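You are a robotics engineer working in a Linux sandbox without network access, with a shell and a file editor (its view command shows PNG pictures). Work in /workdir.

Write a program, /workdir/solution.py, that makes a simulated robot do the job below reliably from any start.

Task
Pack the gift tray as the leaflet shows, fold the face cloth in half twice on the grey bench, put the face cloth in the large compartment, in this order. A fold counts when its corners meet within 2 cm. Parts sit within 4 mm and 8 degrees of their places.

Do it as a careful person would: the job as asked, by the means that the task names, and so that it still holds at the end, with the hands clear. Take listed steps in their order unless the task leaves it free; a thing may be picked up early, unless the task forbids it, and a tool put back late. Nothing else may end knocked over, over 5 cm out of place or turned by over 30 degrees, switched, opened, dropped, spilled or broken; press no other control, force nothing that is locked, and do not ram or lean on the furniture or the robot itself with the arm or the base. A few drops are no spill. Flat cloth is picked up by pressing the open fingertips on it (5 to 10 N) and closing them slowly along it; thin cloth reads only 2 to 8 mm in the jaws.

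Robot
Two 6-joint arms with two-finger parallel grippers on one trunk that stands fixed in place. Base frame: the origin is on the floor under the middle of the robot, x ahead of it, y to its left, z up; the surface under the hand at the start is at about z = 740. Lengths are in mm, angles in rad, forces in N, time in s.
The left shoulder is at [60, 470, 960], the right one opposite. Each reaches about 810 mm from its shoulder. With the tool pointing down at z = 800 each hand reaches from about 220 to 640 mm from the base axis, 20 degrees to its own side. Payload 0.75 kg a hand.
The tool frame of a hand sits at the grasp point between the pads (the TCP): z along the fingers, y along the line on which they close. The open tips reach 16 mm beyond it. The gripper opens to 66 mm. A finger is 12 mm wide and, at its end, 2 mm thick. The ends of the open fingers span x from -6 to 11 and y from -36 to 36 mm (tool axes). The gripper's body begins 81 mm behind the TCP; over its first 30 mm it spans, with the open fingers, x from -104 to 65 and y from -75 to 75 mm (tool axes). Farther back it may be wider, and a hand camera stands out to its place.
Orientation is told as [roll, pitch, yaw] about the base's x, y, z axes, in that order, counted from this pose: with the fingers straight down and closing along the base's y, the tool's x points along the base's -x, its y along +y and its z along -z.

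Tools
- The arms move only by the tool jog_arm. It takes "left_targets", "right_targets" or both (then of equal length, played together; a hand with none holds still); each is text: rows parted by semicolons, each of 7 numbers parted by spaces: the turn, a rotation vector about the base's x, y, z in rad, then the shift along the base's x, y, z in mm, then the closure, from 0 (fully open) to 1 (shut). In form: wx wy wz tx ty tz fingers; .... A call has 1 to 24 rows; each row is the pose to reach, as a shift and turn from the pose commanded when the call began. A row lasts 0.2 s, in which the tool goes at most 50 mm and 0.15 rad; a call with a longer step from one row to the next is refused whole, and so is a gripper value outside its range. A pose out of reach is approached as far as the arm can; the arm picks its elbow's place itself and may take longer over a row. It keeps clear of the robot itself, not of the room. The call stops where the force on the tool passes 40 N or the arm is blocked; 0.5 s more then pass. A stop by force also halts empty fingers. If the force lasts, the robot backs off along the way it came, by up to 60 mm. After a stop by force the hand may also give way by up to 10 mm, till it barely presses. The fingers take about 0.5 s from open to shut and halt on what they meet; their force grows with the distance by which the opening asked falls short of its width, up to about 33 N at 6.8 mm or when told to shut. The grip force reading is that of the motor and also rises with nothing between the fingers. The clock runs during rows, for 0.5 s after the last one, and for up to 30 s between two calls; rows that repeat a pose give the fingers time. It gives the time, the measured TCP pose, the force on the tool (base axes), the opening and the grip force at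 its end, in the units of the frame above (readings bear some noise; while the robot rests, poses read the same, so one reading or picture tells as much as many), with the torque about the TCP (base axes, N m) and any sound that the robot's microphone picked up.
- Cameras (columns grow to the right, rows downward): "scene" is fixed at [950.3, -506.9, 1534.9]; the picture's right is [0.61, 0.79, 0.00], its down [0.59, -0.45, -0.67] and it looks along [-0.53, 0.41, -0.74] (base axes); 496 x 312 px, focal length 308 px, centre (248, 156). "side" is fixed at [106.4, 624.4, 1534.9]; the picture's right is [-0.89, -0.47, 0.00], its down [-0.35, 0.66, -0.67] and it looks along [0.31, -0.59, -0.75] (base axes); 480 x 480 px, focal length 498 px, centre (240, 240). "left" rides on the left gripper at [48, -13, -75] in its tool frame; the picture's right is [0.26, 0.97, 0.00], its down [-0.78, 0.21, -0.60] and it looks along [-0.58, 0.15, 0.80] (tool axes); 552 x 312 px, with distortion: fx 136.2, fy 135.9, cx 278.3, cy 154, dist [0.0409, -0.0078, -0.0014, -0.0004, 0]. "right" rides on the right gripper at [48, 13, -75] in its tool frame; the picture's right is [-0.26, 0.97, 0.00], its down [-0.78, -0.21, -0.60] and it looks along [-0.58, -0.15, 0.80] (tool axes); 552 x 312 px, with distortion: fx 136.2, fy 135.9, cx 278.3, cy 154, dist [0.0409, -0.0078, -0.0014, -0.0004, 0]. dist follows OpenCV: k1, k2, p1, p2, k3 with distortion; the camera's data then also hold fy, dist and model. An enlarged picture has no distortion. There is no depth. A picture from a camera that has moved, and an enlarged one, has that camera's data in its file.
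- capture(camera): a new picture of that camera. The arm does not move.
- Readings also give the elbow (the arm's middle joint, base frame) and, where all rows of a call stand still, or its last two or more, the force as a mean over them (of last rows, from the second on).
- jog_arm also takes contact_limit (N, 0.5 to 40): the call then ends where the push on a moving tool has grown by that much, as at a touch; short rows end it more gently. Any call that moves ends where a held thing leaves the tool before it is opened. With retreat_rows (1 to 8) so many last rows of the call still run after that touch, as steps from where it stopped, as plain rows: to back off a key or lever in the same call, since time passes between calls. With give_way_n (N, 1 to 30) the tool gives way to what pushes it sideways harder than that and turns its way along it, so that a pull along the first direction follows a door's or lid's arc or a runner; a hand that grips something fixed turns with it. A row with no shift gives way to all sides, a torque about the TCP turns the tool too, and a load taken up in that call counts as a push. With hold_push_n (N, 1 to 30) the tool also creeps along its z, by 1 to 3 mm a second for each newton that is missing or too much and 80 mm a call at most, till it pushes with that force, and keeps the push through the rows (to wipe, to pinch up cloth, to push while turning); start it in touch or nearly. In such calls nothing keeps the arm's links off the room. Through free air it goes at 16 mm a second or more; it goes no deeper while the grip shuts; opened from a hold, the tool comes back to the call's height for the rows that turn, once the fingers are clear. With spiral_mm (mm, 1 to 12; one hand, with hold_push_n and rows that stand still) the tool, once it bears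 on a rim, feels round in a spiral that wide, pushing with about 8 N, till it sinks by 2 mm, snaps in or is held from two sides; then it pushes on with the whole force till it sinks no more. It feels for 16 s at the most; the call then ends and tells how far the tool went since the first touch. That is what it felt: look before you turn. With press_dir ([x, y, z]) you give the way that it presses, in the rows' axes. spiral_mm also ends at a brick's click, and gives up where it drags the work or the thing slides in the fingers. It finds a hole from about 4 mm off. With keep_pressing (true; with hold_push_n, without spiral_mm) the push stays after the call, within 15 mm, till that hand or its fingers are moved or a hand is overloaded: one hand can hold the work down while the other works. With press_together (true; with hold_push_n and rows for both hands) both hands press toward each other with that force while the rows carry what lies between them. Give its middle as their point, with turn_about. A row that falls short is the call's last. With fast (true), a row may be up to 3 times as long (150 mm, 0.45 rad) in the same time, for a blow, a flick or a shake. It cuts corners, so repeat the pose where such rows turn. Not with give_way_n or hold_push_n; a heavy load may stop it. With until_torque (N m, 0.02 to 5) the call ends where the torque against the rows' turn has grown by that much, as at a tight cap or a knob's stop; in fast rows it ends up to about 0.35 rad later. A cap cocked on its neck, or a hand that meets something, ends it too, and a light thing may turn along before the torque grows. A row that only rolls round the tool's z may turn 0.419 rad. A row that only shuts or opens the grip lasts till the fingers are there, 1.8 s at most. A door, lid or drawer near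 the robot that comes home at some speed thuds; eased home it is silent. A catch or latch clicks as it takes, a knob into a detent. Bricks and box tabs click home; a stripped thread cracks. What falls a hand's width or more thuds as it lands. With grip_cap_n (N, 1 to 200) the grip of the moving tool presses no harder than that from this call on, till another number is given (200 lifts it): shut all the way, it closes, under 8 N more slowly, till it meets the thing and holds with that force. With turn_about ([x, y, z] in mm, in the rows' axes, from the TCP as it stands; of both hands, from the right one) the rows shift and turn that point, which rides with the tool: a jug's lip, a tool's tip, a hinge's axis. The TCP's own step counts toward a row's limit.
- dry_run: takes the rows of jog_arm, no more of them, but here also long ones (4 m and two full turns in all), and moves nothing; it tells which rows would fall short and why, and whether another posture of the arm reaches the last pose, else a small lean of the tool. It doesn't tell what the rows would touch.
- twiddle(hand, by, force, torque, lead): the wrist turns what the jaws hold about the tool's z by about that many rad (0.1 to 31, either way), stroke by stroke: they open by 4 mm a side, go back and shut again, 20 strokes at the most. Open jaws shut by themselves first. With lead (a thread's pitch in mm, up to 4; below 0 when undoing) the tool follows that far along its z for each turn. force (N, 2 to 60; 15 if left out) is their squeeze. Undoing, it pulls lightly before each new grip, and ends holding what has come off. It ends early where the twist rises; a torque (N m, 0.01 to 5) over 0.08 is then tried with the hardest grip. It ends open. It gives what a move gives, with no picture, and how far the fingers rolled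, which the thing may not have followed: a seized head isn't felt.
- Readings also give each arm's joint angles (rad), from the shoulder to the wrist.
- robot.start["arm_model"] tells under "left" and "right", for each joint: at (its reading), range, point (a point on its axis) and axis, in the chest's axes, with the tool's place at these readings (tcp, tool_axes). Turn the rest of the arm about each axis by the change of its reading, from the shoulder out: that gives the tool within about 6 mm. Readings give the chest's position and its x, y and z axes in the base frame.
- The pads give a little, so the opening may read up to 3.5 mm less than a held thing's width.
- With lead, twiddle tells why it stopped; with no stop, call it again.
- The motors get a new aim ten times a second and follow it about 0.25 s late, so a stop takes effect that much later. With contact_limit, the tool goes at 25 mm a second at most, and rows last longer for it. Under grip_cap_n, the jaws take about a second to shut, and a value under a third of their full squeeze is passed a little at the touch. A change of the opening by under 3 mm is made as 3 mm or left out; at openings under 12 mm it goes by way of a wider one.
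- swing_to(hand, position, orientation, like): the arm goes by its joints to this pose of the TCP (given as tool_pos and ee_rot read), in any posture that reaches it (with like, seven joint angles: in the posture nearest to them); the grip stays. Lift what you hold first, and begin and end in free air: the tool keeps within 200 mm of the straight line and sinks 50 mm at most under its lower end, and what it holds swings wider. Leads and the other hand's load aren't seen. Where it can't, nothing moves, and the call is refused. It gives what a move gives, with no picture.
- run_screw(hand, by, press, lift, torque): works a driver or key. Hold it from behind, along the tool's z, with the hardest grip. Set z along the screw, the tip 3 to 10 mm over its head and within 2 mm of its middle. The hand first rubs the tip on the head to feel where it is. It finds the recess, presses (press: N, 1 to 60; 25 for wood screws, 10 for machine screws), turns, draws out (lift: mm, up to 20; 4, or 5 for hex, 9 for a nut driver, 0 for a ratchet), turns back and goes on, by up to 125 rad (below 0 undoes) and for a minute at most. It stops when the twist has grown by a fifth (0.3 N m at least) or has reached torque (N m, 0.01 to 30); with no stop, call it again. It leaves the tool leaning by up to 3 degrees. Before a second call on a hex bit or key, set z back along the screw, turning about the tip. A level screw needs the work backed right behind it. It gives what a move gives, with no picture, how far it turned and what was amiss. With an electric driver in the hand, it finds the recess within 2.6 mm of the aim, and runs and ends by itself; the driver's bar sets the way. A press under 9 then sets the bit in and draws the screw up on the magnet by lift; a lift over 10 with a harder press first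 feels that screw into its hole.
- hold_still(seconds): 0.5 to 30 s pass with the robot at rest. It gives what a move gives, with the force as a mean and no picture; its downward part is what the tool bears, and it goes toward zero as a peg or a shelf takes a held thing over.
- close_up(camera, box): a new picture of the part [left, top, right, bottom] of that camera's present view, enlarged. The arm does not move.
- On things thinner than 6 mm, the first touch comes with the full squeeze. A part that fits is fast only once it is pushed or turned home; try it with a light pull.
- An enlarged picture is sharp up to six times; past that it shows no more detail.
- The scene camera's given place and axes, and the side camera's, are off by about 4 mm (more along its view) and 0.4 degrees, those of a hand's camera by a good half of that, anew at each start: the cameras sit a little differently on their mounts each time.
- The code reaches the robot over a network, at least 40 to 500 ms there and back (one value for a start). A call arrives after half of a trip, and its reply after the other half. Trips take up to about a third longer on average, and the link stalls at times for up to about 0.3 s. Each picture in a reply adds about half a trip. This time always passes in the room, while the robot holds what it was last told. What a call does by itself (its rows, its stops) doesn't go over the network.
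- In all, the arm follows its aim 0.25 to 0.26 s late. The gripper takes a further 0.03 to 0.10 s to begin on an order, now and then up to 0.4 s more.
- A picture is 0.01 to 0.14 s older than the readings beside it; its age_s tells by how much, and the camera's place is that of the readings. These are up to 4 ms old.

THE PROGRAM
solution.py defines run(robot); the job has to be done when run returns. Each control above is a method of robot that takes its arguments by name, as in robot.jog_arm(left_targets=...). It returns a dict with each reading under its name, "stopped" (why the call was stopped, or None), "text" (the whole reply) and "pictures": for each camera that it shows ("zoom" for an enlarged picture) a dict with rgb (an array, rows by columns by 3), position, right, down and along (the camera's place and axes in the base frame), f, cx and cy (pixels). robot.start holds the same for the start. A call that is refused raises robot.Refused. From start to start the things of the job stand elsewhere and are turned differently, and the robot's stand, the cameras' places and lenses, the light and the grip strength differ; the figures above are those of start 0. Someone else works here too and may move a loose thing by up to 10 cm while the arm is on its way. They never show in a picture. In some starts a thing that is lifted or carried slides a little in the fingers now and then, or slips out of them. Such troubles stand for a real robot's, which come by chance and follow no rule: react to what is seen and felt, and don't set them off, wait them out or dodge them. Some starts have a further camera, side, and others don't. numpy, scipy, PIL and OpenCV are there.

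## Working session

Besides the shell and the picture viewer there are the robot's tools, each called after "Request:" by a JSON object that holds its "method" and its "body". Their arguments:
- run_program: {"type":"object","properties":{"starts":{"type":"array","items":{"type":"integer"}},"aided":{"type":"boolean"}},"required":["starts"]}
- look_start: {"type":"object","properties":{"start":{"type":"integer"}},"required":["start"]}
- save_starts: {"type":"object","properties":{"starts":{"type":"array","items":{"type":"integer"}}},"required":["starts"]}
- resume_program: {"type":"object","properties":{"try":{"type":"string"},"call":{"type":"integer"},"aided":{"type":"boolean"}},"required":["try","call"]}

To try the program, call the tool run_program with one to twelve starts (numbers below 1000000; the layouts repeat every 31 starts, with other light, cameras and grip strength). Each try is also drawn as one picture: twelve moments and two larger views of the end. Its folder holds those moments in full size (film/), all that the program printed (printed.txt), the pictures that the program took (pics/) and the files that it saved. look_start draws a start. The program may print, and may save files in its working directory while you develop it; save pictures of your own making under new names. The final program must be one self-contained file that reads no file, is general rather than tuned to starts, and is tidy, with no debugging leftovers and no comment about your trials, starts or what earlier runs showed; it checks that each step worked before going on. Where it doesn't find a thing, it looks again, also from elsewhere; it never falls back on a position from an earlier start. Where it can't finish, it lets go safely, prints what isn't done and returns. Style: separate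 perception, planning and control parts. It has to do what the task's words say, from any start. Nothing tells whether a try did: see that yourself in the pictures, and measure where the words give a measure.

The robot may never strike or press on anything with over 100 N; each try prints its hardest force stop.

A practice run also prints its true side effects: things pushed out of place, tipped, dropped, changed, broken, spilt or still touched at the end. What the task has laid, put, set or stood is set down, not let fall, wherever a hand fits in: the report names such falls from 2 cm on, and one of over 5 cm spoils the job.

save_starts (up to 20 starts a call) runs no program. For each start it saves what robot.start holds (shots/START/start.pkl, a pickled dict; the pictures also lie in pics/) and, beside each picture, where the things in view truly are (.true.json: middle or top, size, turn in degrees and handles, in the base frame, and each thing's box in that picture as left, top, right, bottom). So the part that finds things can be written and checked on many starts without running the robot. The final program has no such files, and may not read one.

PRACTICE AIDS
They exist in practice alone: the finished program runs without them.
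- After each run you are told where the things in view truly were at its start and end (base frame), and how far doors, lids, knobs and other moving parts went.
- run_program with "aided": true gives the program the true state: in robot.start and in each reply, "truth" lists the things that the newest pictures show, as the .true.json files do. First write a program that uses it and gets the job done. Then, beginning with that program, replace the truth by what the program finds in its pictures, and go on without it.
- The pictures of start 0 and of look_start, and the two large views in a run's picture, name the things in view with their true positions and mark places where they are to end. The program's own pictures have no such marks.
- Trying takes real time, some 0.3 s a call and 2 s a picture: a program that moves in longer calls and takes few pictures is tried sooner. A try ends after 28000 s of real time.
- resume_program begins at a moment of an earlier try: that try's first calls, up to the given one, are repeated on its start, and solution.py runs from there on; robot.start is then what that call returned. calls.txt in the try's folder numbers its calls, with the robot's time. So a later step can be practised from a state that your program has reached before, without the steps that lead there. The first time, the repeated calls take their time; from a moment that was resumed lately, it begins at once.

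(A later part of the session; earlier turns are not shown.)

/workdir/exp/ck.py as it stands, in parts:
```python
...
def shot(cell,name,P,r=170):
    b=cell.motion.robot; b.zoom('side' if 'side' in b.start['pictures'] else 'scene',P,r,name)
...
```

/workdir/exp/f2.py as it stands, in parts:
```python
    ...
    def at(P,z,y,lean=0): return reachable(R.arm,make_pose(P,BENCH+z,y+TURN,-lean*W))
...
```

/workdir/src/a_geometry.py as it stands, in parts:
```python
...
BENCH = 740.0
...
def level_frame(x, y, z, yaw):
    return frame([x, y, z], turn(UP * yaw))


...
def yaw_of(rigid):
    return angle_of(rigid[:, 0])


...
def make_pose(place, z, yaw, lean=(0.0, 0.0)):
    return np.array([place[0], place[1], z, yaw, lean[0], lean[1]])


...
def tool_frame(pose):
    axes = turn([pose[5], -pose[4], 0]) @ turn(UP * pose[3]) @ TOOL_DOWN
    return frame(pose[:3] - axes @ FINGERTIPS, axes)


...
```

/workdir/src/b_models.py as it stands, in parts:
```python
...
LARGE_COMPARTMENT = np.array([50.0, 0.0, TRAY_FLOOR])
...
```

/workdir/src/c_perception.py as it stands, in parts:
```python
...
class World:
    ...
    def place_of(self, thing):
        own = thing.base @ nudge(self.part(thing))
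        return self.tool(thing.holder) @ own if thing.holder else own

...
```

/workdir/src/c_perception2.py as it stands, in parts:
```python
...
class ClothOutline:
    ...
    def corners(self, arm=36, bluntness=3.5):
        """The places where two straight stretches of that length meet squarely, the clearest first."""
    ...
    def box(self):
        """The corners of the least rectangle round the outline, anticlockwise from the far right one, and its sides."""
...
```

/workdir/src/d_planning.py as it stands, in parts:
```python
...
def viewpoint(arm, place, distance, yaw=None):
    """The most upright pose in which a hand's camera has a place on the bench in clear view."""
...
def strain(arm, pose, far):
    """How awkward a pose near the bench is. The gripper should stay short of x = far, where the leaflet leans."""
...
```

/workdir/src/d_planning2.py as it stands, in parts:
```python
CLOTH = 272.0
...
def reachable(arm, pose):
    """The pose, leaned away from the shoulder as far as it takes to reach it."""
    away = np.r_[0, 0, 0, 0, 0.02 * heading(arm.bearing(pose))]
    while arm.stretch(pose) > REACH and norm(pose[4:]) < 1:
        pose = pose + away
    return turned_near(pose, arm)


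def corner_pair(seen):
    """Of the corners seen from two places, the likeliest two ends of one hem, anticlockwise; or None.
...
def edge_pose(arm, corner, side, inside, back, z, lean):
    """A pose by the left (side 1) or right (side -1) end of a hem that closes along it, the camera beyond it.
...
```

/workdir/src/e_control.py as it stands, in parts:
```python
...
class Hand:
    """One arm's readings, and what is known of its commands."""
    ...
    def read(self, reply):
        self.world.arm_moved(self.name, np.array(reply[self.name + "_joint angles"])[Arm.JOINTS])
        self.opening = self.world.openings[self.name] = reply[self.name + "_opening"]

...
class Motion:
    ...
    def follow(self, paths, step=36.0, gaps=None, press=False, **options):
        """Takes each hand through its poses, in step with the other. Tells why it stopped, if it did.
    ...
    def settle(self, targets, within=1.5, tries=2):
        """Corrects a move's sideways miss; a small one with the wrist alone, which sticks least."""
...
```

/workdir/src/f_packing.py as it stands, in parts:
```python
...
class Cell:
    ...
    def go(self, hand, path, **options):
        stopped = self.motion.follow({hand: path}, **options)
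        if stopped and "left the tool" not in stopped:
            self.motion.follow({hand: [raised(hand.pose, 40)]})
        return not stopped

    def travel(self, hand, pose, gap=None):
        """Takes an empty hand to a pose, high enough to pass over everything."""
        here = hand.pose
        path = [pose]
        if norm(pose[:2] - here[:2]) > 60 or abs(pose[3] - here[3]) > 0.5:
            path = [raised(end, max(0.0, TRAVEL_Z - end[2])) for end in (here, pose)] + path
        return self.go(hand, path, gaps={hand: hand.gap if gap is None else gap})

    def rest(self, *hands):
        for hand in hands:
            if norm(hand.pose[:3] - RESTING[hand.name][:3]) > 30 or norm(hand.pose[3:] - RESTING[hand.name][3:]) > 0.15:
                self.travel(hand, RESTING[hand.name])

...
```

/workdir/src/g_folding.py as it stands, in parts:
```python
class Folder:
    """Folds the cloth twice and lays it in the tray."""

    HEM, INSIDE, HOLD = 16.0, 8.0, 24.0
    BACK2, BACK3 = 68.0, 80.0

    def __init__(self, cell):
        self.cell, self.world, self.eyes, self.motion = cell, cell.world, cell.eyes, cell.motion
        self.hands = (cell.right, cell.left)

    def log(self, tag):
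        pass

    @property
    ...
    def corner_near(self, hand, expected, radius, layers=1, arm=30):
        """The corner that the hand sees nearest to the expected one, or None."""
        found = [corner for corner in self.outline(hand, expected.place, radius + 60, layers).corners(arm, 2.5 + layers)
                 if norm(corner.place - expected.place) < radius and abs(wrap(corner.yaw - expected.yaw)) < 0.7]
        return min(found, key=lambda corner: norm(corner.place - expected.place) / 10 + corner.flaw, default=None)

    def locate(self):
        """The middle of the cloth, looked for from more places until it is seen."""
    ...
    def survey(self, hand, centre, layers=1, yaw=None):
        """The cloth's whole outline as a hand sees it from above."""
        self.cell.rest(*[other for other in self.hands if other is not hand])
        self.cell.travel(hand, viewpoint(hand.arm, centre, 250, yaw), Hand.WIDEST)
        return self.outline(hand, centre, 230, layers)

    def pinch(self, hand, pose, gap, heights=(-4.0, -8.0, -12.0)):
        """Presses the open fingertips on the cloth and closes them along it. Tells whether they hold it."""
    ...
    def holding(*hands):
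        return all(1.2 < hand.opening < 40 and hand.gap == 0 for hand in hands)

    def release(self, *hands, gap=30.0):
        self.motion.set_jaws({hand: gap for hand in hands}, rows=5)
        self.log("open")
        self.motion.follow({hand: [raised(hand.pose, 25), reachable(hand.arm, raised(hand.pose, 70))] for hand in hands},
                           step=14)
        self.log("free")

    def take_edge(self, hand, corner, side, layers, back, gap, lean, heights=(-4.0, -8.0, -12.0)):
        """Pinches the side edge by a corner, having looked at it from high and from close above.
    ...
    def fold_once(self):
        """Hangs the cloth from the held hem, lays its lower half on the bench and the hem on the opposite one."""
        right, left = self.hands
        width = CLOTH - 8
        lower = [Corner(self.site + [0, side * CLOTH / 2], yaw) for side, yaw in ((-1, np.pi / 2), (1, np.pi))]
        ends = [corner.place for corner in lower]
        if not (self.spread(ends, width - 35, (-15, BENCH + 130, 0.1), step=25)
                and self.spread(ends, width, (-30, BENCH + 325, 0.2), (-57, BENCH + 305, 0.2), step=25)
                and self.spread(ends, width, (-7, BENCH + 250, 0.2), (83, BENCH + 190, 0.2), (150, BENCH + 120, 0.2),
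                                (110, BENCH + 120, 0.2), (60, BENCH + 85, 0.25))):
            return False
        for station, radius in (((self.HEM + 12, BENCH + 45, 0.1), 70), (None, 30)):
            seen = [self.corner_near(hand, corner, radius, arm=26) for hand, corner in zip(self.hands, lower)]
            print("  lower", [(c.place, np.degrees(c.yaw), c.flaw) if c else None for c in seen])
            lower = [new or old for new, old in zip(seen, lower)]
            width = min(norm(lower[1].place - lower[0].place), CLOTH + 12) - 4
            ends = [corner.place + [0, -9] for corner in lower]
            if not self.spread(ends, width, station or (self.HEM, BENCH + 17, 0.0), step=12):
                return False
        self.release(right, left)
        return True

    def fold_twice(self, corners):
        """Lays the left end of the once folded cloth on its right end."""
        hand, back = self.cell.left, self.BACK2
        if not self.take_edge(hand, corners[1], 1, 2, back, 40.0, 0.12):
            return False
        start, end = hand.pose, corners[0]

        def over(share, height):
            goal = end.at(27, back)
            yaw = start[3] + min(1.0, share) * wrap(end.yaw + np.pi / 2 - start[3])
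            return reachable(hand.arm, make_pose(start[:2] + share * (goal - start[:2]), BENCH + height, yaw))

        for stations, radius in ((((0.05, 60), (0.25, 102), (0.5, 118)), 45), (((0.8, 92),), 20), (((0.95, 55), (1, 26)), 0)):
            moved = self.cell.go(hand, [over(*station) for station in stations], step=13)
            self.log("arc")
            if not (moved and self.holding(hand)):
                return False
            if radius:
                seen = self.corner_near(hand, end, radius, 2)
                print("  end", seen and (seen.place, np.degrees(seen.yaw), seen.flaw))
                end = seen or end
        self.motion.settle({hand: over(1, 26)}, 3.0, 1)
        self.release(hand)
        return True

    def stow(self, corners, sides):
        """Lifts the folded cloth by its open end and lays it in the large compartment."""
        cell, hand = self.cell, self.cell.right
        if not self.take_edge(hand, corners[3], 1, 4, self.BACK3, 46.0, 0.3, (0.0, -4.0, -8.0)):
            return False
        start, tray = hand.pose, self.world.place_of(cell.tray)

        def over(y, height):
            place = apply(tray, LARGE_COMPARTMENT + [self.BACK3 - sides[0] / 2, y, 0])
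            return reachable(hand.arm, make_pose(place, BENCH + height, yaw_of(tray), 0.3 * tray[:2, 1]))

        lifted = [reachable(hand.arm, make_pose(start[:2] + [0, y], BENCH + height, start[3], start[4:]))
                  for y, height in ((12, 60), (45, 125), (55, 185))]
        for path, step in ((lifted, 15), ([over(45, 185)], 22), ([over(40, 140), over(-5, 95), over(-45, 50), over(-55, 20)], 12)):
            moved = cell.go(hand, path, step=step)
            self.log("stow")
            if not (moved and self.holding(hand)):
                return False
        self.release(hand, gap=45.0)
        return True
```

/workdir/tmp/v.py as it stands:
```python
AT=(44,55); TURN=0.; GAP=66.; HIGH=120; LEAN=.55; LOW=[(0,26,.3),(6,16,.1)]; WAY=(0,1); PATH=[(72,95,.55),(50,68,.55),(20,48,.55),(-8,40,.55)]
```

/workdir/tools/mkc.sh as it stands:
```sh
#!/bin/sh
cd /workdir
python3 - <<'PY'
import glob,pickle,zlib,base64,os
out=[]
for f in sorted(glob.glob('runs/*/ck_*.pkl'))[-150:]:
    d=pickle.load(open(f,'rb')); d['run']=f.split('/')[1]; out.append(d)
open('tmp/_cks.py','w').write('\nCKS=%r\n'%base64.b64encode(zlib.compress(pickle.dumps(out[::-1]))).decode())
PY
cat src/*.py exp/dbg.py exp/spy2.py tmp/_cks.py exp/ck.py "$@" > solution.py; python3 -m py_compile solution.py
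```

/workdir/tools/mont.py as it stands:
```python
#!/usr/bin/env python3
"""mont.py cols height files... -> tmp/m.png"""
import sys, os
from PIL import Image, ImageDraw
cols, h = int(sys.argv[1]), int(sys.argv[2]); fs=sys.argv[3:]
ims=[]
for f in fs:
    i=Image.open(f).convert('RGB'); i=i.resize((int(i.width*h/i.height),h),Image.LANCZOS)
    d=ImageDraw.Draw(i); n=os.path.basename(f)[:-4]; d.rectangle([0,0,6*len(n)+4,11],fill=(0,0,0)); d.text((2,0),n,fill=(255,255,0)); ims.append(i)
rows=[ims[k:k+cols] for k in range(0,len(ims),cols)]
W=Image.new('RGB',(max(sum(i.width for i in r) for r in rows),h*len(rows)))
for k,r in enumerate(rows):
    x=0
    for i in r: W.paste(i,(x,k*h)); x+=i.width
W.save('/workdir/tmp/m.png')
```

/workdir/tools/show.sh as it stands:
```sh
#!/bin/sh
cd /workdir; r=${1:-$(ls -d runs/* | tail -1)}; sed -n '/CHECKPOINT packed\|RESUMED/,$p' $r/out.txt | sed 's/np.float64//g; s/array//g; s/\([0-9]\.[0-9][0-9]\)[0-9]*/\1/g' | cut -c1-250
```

```bash
cd /workdir && tools/show.sh; r=$(ls -d runs/* | tail -1); tools/mont.py 4 380 $r/z*.png
```

```text
RESUMED 023_start14 twice 535.0 535.0
BOX [143.22 147.05]
TWICE    n4 t545 [[431, -93, 763], [432, -100, 743], [433, -106, 748], [435, -106, 753]] 0.27 777.0 SPREAD 14 | l [ 304.1  246.1 1039.6] o29.8 Fz1 | r [382.2 -39.9 981.2] o66.0 Fz-3
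down     n8 t551 [[433, -88, 763], [434, -97, 743], [436, -102, 749], [436, -103, 754]] 0.26 778.0 SPREAD 15 | l [ 304.2  247.1 1039.7] o29.8 Fz1 | r [392.7 -53.3 750.1] o65.5 Fz11
pinched  n10 t554 [[429, -81, 783], [435, -80, 743], [427, -91, 751], [425, -96, 756]] 0.21 788.0 SPREAD 19 | l [ 303.7  247.6 1039.3] o29.8 Fz-0 | r [393.5 -49.1 750.4] o18.0 Fz11
up       n12 t558 [[428, -39, 889], [433, -54, 848], [431, -57, 859], [431, -62, 868]] 0.12 892.0 SPREAD 23 | l [ 303.6  247.7 1040. ] o29.8 Fz-0 | r [391.6 -22.9 850.5] o16.8 Fz-5
over     n13 t561 [[582, -258, 898], [580, -284, 862], [581, -284, 873], [582, -286, 882]] 0.1 904.0 SPREAD 28 | l [ 303.5  247.7 1040.3] o29.8 Fz-0 | r [ 538.9 -252.9  870.6] o16.3 Fz-0
low      n15 t565 [[580, -333, 800], [576, -364, 766], [576, -365, 777], [577, -366, 786]] 0.19 808.0 SPREAD 33 | l [ 303.5  247.7 1040.3] o29.8 Fz-0 | r [ 537.2 -331.7  773. ] o15.5 Fz-3
laid     n17 t570 [[585, -336, 790], [580, -353, 750], [579, -358, 761], [581, -362, 767]] 0.19 802.0 SPREAD 26 | l [ 303.1  248.2 1041. ] o29.8 Fz-0 | r [ 542.  -321.6  765.3] o14.8 Fz2
open     n18 t578 [[588, -325, 797], [587, -359, 755], [590, -360, 765], [591, -364, 771]] 0.24 799.0 SPREAD 39 | l [ 303.5  248.8 1041.6] o29.8 Fz-0 | r [ 541.2 -321.2  763.9] o65.8 Fz-1
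[145.7  143.63]
END      n22 t582 [[593, -354, 770], [585, -378, 747], [590, -377, 752], [592, -380, 758]] 0.26 779.0 SPREAD 26 | l [ 303.5  248.8 1041.6] o29.8 Fz0 | r [ 549.  -326.9  996. ] o66.0 Fz-4
real 142 sim 582
```

View /workdir/tmp/m.png

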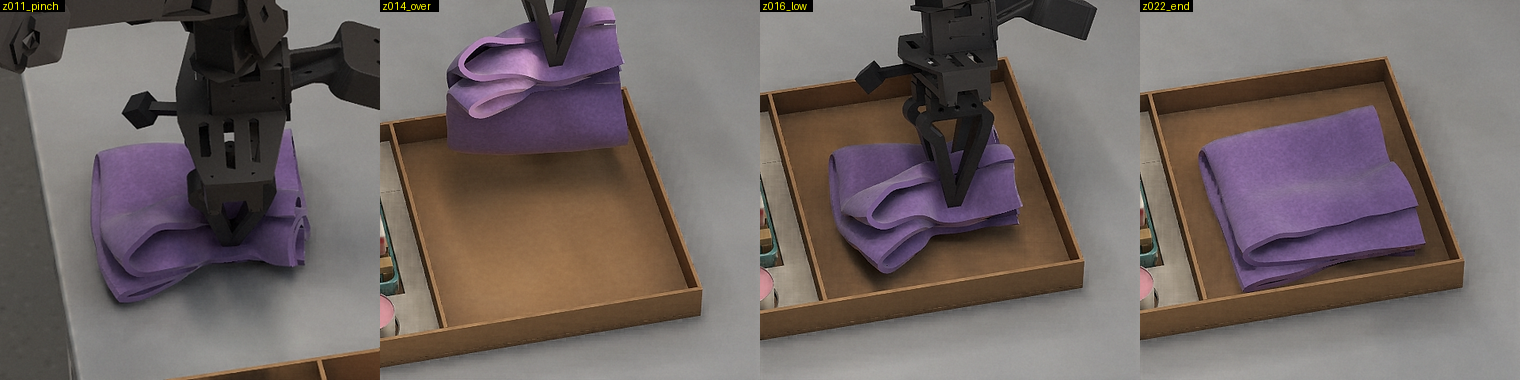

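```bash
cd /workdir && echo "AT=(55,55); TURN=0.; GAP=66.; HIGH=115; LEAN=.55; LOW=[(0,26,.25),(8,12,0),(8,2,0)]; WAY=(0,1); PATH=[(62,90,.55),(45,68,.55),(18,52,.55),(-10,44,.55)]" > tmp/v.py; tools/mkc.sh exp/f2.py tmp/v.py
```

```text
(no output)
```

Request:
{"method": "resume_program", "body": {"try": "023_start14", "call": 417, "aided": true}}

```text
start 14: the program ran to its end; ended at 578 s after 22 calls; force stops 0; side effects: none; picture: runs/027_start14/film.png
truly, at the start (base frame, mm): soap dish middle [422.0, 76.0, 749.0], turned -70.0 degrees; slatted rack middle [348.0, 407.0, 751.0], turned -141.0 degrees; guest soap middle [583.0, 315.0, 751.0], turned 39.0 degrees; tea light middle [414.0, 229.0, 752.0], turned -108.0 degrees; tea light middle [451.0, 541.0, 752.0], turned 50.0 degrees; face cloth middle [582.0, 5.0, 763.0], its own corners [[588.0, 81.0, 746.0], [537.0, -3.0, 743.0], [613.0, -132.0, 743.0], [651.0, 85.0, 744.0]], 31% lying open; grey bench top [682.0, -2.0, 740.0], turned -90.0 degrees; large compartment top [527.0, -302.0, 744.0], turned -90.0 degrees; gift tray middle [477.0, -302.0, 754.0], turned -90.0 degrees
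truly, at the end (base frame, mm): soap dish middle [372.0, -302.0, 753.0], turned -90.0 degrees; slatted rack middle [374.0, -301.0, 759.0], turned 90.0 degrees; guest soap middle [373.0, -301.0, 782.0], turned -90.0 degrees; tea light middle [373.0, -382.0, 756.0], turned -140.0 degrees; tea light middle [374.0, -221.0, 756.0], turned -9.0 degrees; face cloth middle [521.0, -301.0, 758.0], its own corners [[586.0, -350.0, 765.0], [584.0, -367.0, 747.0], [586.0, -365.0, 752.0], [587.0, -368.0, 758.0]], 25% lying open; grey bench top [682.0, -2.0, 740.0], turned -90.0 degrees; large compartment top [517.0, -301.0, 744.0], turned -90.0 degrees; gift tray middle [467.0, -301.0, 754.0], turned -90.0 degrees
```

```bash
cd /workdir && tools/show.sh; r=$(ls -d runs/* | tail -1); tools/mont.py 4 380 $r/z*.png
```

```text
RESUMED 023_start14 twice 535.0 535.0
BOX [143.37 146.87]
TWICE    n4 t545 [[431, -93, 763], [432, -100, 743], [433, -106, 748], [435, -106, 753]] 0.27 777.0 SPREAD 14 | l [ 304.1  246.1 1039.6] o29.8 Fz1 | r [381.  -39.  981.7] o66.0 Fz-4
down     n8 t550 [[432, -89, 764], [435, -97, 743], [436, -102, 750], [437, -103, 756]] 0.26 776.0 SPREAD 15 | l [ 304.2  247.1 1039.7] o29.8 Fz1 | r [394.2 -43.4 752.1] o65.6 Fz11
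pinched  n10 t554 [[428, -78, 759], [429, -81, 743], [427, -87, 747], [425, -91, 752]] 0.19 785.0 SPREAD 13 | l [ 303.7  247.6 1039.3] o29.8 Fz0 | r [397.3 -41.3 752.9] o16.8 Fz11
up       n12 t557 [[433, -48, 857], [439, -50, 824], [440, -52, 834], [440, -58, 836]] 0.12 878.0 SPREAD 12 | l [ 303.6  247.7 1040. ] o29.8 Fz-1 | r [397.  -17.9 847.7] o16.3 Fz-5
over     n13 t560 [[574, -279, 869], [574, -290, 836], [578, -290, 845], [578, -294, 849]] 0.12 896.0 SPREAD 16 | l [ 303.6  247.7 1040. ] o29.8 Fz-1 | r [ 538.2 -250.4  864.6] o16.2 Fz-0
low      n15 t564 [[572, -352, 780], [571, -366, 748], [575, -364, 757], [575, -369, 761]] 0.18 811.0 SPREAD 17 | l [ 303.5  247.7 1040.3] o29.8 Fz-0 | r [ 537.3 -323.8  775.4] o16.0 Fz-4
laid     n17 t570 [[577, -342, 766], [574, -358, 747], [578, -356, 752], [576, -361, 757]] 0.19 796.0 SPREAD 19 | l [ 303.1  248.2 1041. ] o29.8 Fz-0 | r [ 546.2 -307.6  761.7] o15.5 Fz15
open     n18 t573 [[580, -349, 769], [579, -369, 747], [582, -365, 755], [583, -368, 761]] 0.23 799.0 SPREAD 20 | l [ 303.1  248.2 1041. ] o29.8 Fz0 | r [ 544.6 -306.4  757.1] o64.9 Fz10
[145.89 140.63]
END      n22 t577 [[586, -350, 765], [584, -367, 747], [586, -365, 752], [587, -368, 758]] 0.25 777.0 SPREAD 18 | l [ 303.5  248.8 1041.6] o29.8 Fz-0 | r [ 548.3 -315.1  995.5] o65.8 Fz-5
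real 140 sim 577
```

View /workdir/tmp/m.png

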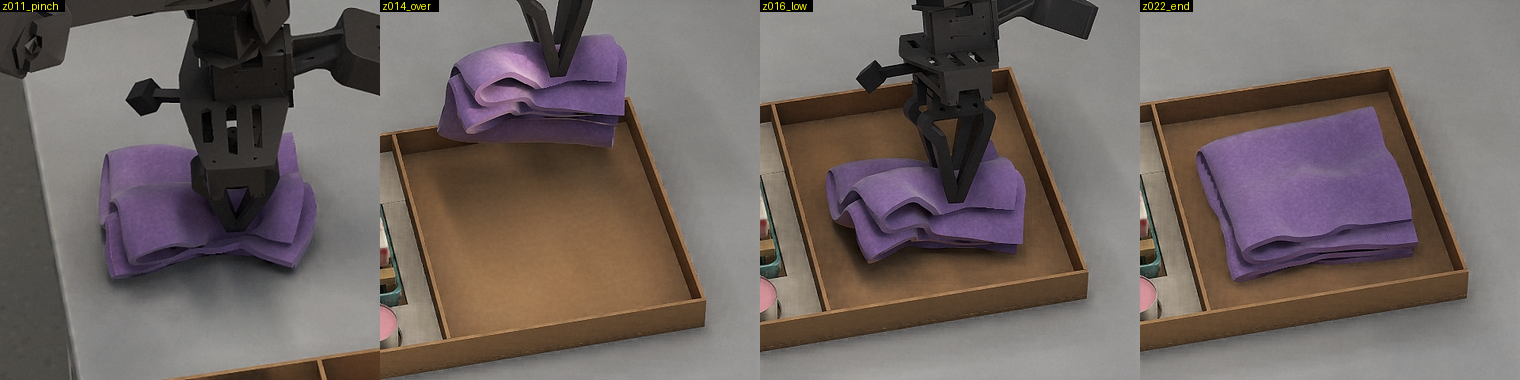

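```bash
cd /workdir && python3 - <<'EOF'
import re
s=open('src/g_folding.py').read()
i=s.index('    def stow(self, corners, sides):')
s=s[:i]+'''    def stow(self, corners, sides):
        """Pinches a ridge in all four layers near their open end, and lays the stack in the large compartment.

        The hand tilts that end up while it draws the other one out flat on the tray's floor.
        """
        cell, hand, corner = self.cell, self.cell.right, corners[0]
        above = reachable(hand.arm, make_pose(corner.at(*self.RIDGE), BENCH + 50, corner.yaw - np.pi / 2))
        cell.travel(hand, above, Hand.WIDEST)
        self.motion.settle({hand: above}, 2.0)
        if not self.corner_near(hand, corner, 16, 4):
            print("  stack corner not seen")  #D
            return False
        if not self.pinch(hand, above, Hand.WIDEST, (0.0, -4.0, -8.0)) or hand.opening < 11:
            return False
        tray = self.world.place_of(cell.tray)
        start = level_frame(*hand.pose[:2], BENCH, hand.pose[3])
        end = tray @ level_frame(*LARGE_COMPARTMENT[:2] + [sides[0] / 2 - self.RIDGE[1], self.RIDGE[0] - sides[1] / 2], 0, 0)

        def poses(place, *stations):
            return [reachable(hand.arm, make_pose(place[:2, 3] + aside * place[:2, 1], BENCH + height, yaw_of(place),
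                                                  -lean * place[:2, 1])) for aside, height, lean in stations]

        for path, step in ((poses(start, (10, 50, 0.33), (25, 135, 0.55)), 12), (poses(end, (62, 130, 0.55)), 22),
                           (poses(end, (62, 90, 0.55), (45, 68, 0.55), (18, 52, 0.55), (-10, 44, 0.55)), 10)):
            moved = cell.go(hand, path, step=step)
            self.log("stow")
            if not (moved and self.holding(hand)):
                return False
        self.motion.follow({hand: poses(end, (-2, 26, 0.25), (3, 12, 0), (3, 2, 0))}, step=8, press=True)
        self.log("laid")
        self.release(hand, gap=Hand.WIDEST, rows=8)
        return True

    def trail(self, hand, number):
        """Lets the cloth hang from one hand and draws it out on the bench."""
        cell = self.cell
        cell.rest(*[other for other in self.hands if other is not hand])
        first, last = trail_ends(hand.name, self.site, number)
        here = hand.pose
        yaw = here[3]

        def pose(place, height):
            return reachable(hand.arm, make_pose(place, BENCH + height, yaw))

        cell.go(hand, [pose(here[:2], 200), pose(here[:2], 380), pose(first, 380)], step=30)
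        self.log("hung")
        cell.go(hand, [pose(first, 345), pose(first + 0.85 * (last - first), 70), pose(last, 22)], step=22)
        self.log("trailed")
        self.release(hand, gap=45.0)
'''
s=s.replace("    BACK2, BACK3 = 68.0, 80.0\n","    RIDGE = (55.0, 55.0)\n")
s=s.replace("hand, back = self.cell.left, self.BACK2","hand, back = self.cell.left, CLOTH / 4")
s=s.replace("def release(self, *hands, gap=30.0):","def release(self, *hands, gap=30.0, rows=5):").replace("for hand in hands}, rows=5)","for hand in hands}, rows=rows)")
s=s.replace("corner.place + [0, -9]","corner.place + [0, -14]")
s=s.replace("""        self.cell.travel(hand, viewpoint(hand.arm, centre, 250, yaw), Hand.WIDEST)
""","""        pose = viewpoint(hand.arm, centre, 250, yaw)
        self.cell.travel(hand, reachable(hand.arm, pose + np.r_[25 * tool_frame(pose)[:3, 0], 0, 0, 0]), Hand.WIDEST)
""")
open('src/g_folding.py','w').write(s)
s=open('src/d_planning2.py').read()
s+='''

def trail_ends(hand, site, number):
    """Where a hanging cloth first touches the bench, and where the hand ends that draws it out."""
    ways = ([((-40, 330), (30, -30)), ((-80, 130), (190, 90)), ((30, -10), (-20, 350))] if hand == "left"
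            else [((-80, -40), (170, -90))])
    return site + np.array(ways[number % len(ways)])
'''
open('src/d_planning2.py','w').write(s)
EOF
cat > exp/f3.py <<'EOF'
@staged
def run(cell,stage):
    f=Folder(cell); L,R=cell.left,cell.right; m=cell.motion
    o=f.survey(L,f.site-[68,68],4,0.); c,s=o.box(); print('BOX',s); f.log('TWICE')
    k=c[0]; P=k.at(*AT); yaw=k.yaw-np.pi/2
    p=reachable(L.arm,make_pose(P,BENCH+50,yaw+TURN)); cell.travel(L,p,66); m.settle({L:p},2)
    f.pinch(L,p,GAP,HS); shot(cell,'pinch',(*P,760),120)
    for n in range(3):
        f.trail(L,n); centre=f.locate(); shot(cell,'laid',(*centre,760),260)
        os=[f.survey(h,centre) for h in (L,R)]; cs=[o.corners() for o in os]
        for x in cs: print([(c.place.round(),round(np.degrees(c.yaw)),round(c.flaw,1)) for c in x])
        pair=corner_pair(cs); print('PAIR',pair and [c.place for c in pair])
        c=min(cs[0],key=lambda c:c.flaw); cell.rest(R)
        side=min((1,-1),key=lambda s:strain(L.arm,edge_pose(L.arm,c,s,8,16,BENCH,.12),cell.far))
        if n==2 or not f.take_edge(L,c,side,1,16,36.,.12): break
_log=Folder.log
def _log2(s,tag):
    _log(s,tag)
    if tag in('hung',): h=s.cell.left; shot(s.cell,tag,h.pose[:3]*[1,1,0]+[0,0,940],260)
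Folder.log=_log2
EOF
echo "AT=(45,45); TURN=0.; GAP=24.; HS=(10.,5.,0.,-4.)" > tmp/v.py; tools/mkc.sh exp/f3.py tmp/v.py
```

```text
(no output)
```

Request:
{"method": "resume_program", "body": {"try": "023_start14", "call": 417, "aided": true}}

```text
start 14: the program ran to its end; ended at 652 s after 64 calls; force stops 0; side effects: face cloth is still touched; picture: runs/028_start14/film.png
truly, at the start (base frame, mm): soap dish middle [422.0, 76.0, 749.0], turned -70.0 degrees; slatted rack middle [348.0, 407.0, 751.0], turned -141.0 degrees; guest soap middle [583.0, 315.0, 751.0], turned 39.0 degrees; tea light middle [414.0, 229.0, 752.0], turned -108.0 degrees; tea light middle [451.0, 541.0, 752.0], turned 50.0 degrees; face cloth middle [582.0, 5.0, 763.0], its own corners [[588.0, 81.0, 746.0], [537.0, -3.0, 743.0], [613.0, -132.0, 743.0], [651.0, 85.0, 744.0]], 31% lying open; grey bench top [682.0, -2.0, 740.0], turned -90.0 degrees; large compartment top [527.0, -302.0, 744.0], turned -90.0 degrees; gift tray middle [477.0, -302.0, 754.0], turned -90.0 degrees
truly, at the end (base frame, mm): soap dish middle [372.0, -302.0, 753.0], turned -90.0 degrees; slatted rack middle [374.0, -301.0, 759.0], turned 90.0 degrees; guest soap middle [373.0, -302.0, 782.0], turned -90.0 degrees; tea light middle [373.0, -382.0, 756.0], turned -140.0 degrees; tea light middle [374.0, -221.0, 756.0], turned -9.0 degrees; face cloth middle [576.0, 144.0, 752.0], its own corners [[696.0, 131.0, 742.0], [496.0, 178.0, 743.0], [490.0, 173.0, 743.0], [679.0, 171.0, 743.0]], 43% lying open; grey bench top [682.0, -2.0, 740.0], turned -90.0 degrees; large compartment top [517.0, -301.0, 744.0], turned -90.0 degrees; gift leaflet middle [912.0, -89.0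, 873.0], turned -78.0 degrees; gift tray middle [467.0, -301.0, 754.0], turned -90.0 degrees
```

```bash
cd /workdir && tools/show.sh; r=$(ls -d runs/* | tail -1); tools/mont.py 4 380 $r/z*.png
```

```text
RESUMED 023_start14 twice 535.0 535.0
BOX [145.61 146.68]
TWICE    n3 t543 [[431, -93, 763], [432, -100, 743], [433, -106, 748], [435, -106, 753]] 0.27 777.0 SPREAD 14 | l [349.1  -0.4 990.7] o64.4 Fz3 | r [ 298.6 -291.5 1034.4] o29.8 Fz-0
down     n8 t550 [[431, -93, 763], [432, -101, 743], [434, -106, 748], [435, -107, 753]] 0.27 777.0 SPREAD 15 | l [398.1 -58.2 758.2] o24.7 Fz3 | r [ 298.6 -291.5 1034.4] o29.8 Fz-0
pinched  n10 t559 [[431, -94, 763], [432, -102, 743], [433, -107, 748], [434, -108, 753]] 0.27 777.0 SPREAD 14 | l [399.8 -58.3 757.2] o2.0 Fz1 | r [ 298.3 -291.7 1034.6] o29.8 Fz1
hung     n13 t566 [[431, -94, 763], [432, -101, 743], [433, -107, 748], [434, -108, 753]] 0.27 777.0 SPREAD 14 | l [ 415.1  366.9 1132. ] o0.0 Fz-1 | r [ 298.3 -291.7 1034.6] o29.8 Fz-1
trailed  n16 t573 [[431, -94, 763], [432, -101, 743], [433, -107, 748], [434, -108, 753]] 0.27 777.0 SPREAD 14 | l [473.7   9.1 757.4] o0.0 Fz2 | r [ 298.2 -291.8 1035.2] o29.8 Fz-1
open     n17 t576 [[431, -94, 763], [432, -101, 743], [433, -107, 748], [434, -108, 753]] 0.27 777.0 SPREAD 14 | l [473.8   8.4 756.6] o45.1 Fz-0 | r [ 298.2 -291.8 1035.2] o29.8 Fz-0
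free     n18 t578 [[431, -94, 763], [432, -101, 743], [433, -107, 748], [434, -108, 753]] 0.27 777.0 SPREAD 14 | l [472.8   9.6 815.9] o45.1 Fz-5 | r [ 298.2 -291.8 1035.2] o29.8 Fz-0
[(([296., -93.]), -5, (0.7)), (([310.,  47.]), -95, (1.0)), (([ 440., -107.]), 87, (1.1)), (([458.,  39.]), 177, (2.7))]
[(([ 442., -105.]), 84, (0.4)), (([298., -90.]), -5, (0.7)), (([313.,  49.]), -94, (1.4)), (([461.,  43.]), 174, (1.8))]
PAIR [([ 440.85, -105.73]), ([311.9 ,  47.81])]
  corner left [296.57 -89.75] -4.22 5.61
  corner left [297.6 -89.3] -3.90 0.34
down     n37 t603 [[437, -94, 762], [438, -101, 743], [440, -106, 748], [441, -107, 753]] 0.26 768.0 SPREAD 14 | l [317.2 -89.5 749.1] o36.6 Fz8
pinched  n39 t607 [[441, -98, 763], [442, -105, 743], [444, -110, 748], [444, -111, 754]] 0.26 768.0 SPREAD 13 | l [320.8 -90.5 748.6] o4.4 Fz6
  miss [-6.66  8.06 -8.62  0.   -0.02  0.04]
hung     n40 t612 [[374, 99, 1068], [430, 195, 842], [414, 177, 831], [350, 124, 1038]] 0.14 1138.0 | l [ 375.9  163.3 1124.7] o4.2 Fz-5
trailed  n42 t617 [[665, 109, 743], [492, 177, 743], [481, 174, 743], [656, 150, 744]] 0.36 788.0 | l [636.1 129.9 765.2] o4.2 Fz4
open     n43 t620 [[670, 130, 743], [494, 178, 743], [483, 174, 743], [659, 170, 745]] 0.36 779.0 | l [636.8 129.2 764.5] o45.2 Fz0
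free     n44 t622 [[674, 135, 743], [494, 178, 743], [483, 174, 743], [658, 173, 745]] 0.38 783.0 | l [635.1 135.7 819. ] o45.4 Fz-5
[(([698., 113.]), 85, (0.7)), (([419.,  95.]), -15, (2.2)), (([706., 167.]), 162, (4.4)), (([450., 210.]), -95, (7.7))]
[(([731., 203.]), 168, (0.7)), (([421.,  98.]), -9, (1.3)), (([722., 146.]), 93, (6.9)), (([453., 220.]), -96, (7.2))]
PAIR [([419.89,  96.25]), ([698.35, 112.66])]
  corner left [679.02 114.74] 87.66 0.30
  corner left [683.3  115.98] 88.55 0.48
down     n62 t648 [[684, 128, 742], [494, 178, 743], [484, 174, 743], [667, 169, 742]] 0.41 782.0 | l [681.1 128.9 754.7] o35.5 Fz12
pinched  n64 t652 [[696, 131, 742], [496, 178, 743], [490, 173, 743], [679, 171, 743]] 0.43 783.0 | l [677.5 128.6 744.9] o0.0 Fz7
  miss [-1.75  3.59 -4.88  0.   -0.02  0.01]
real 198 sim 652
```

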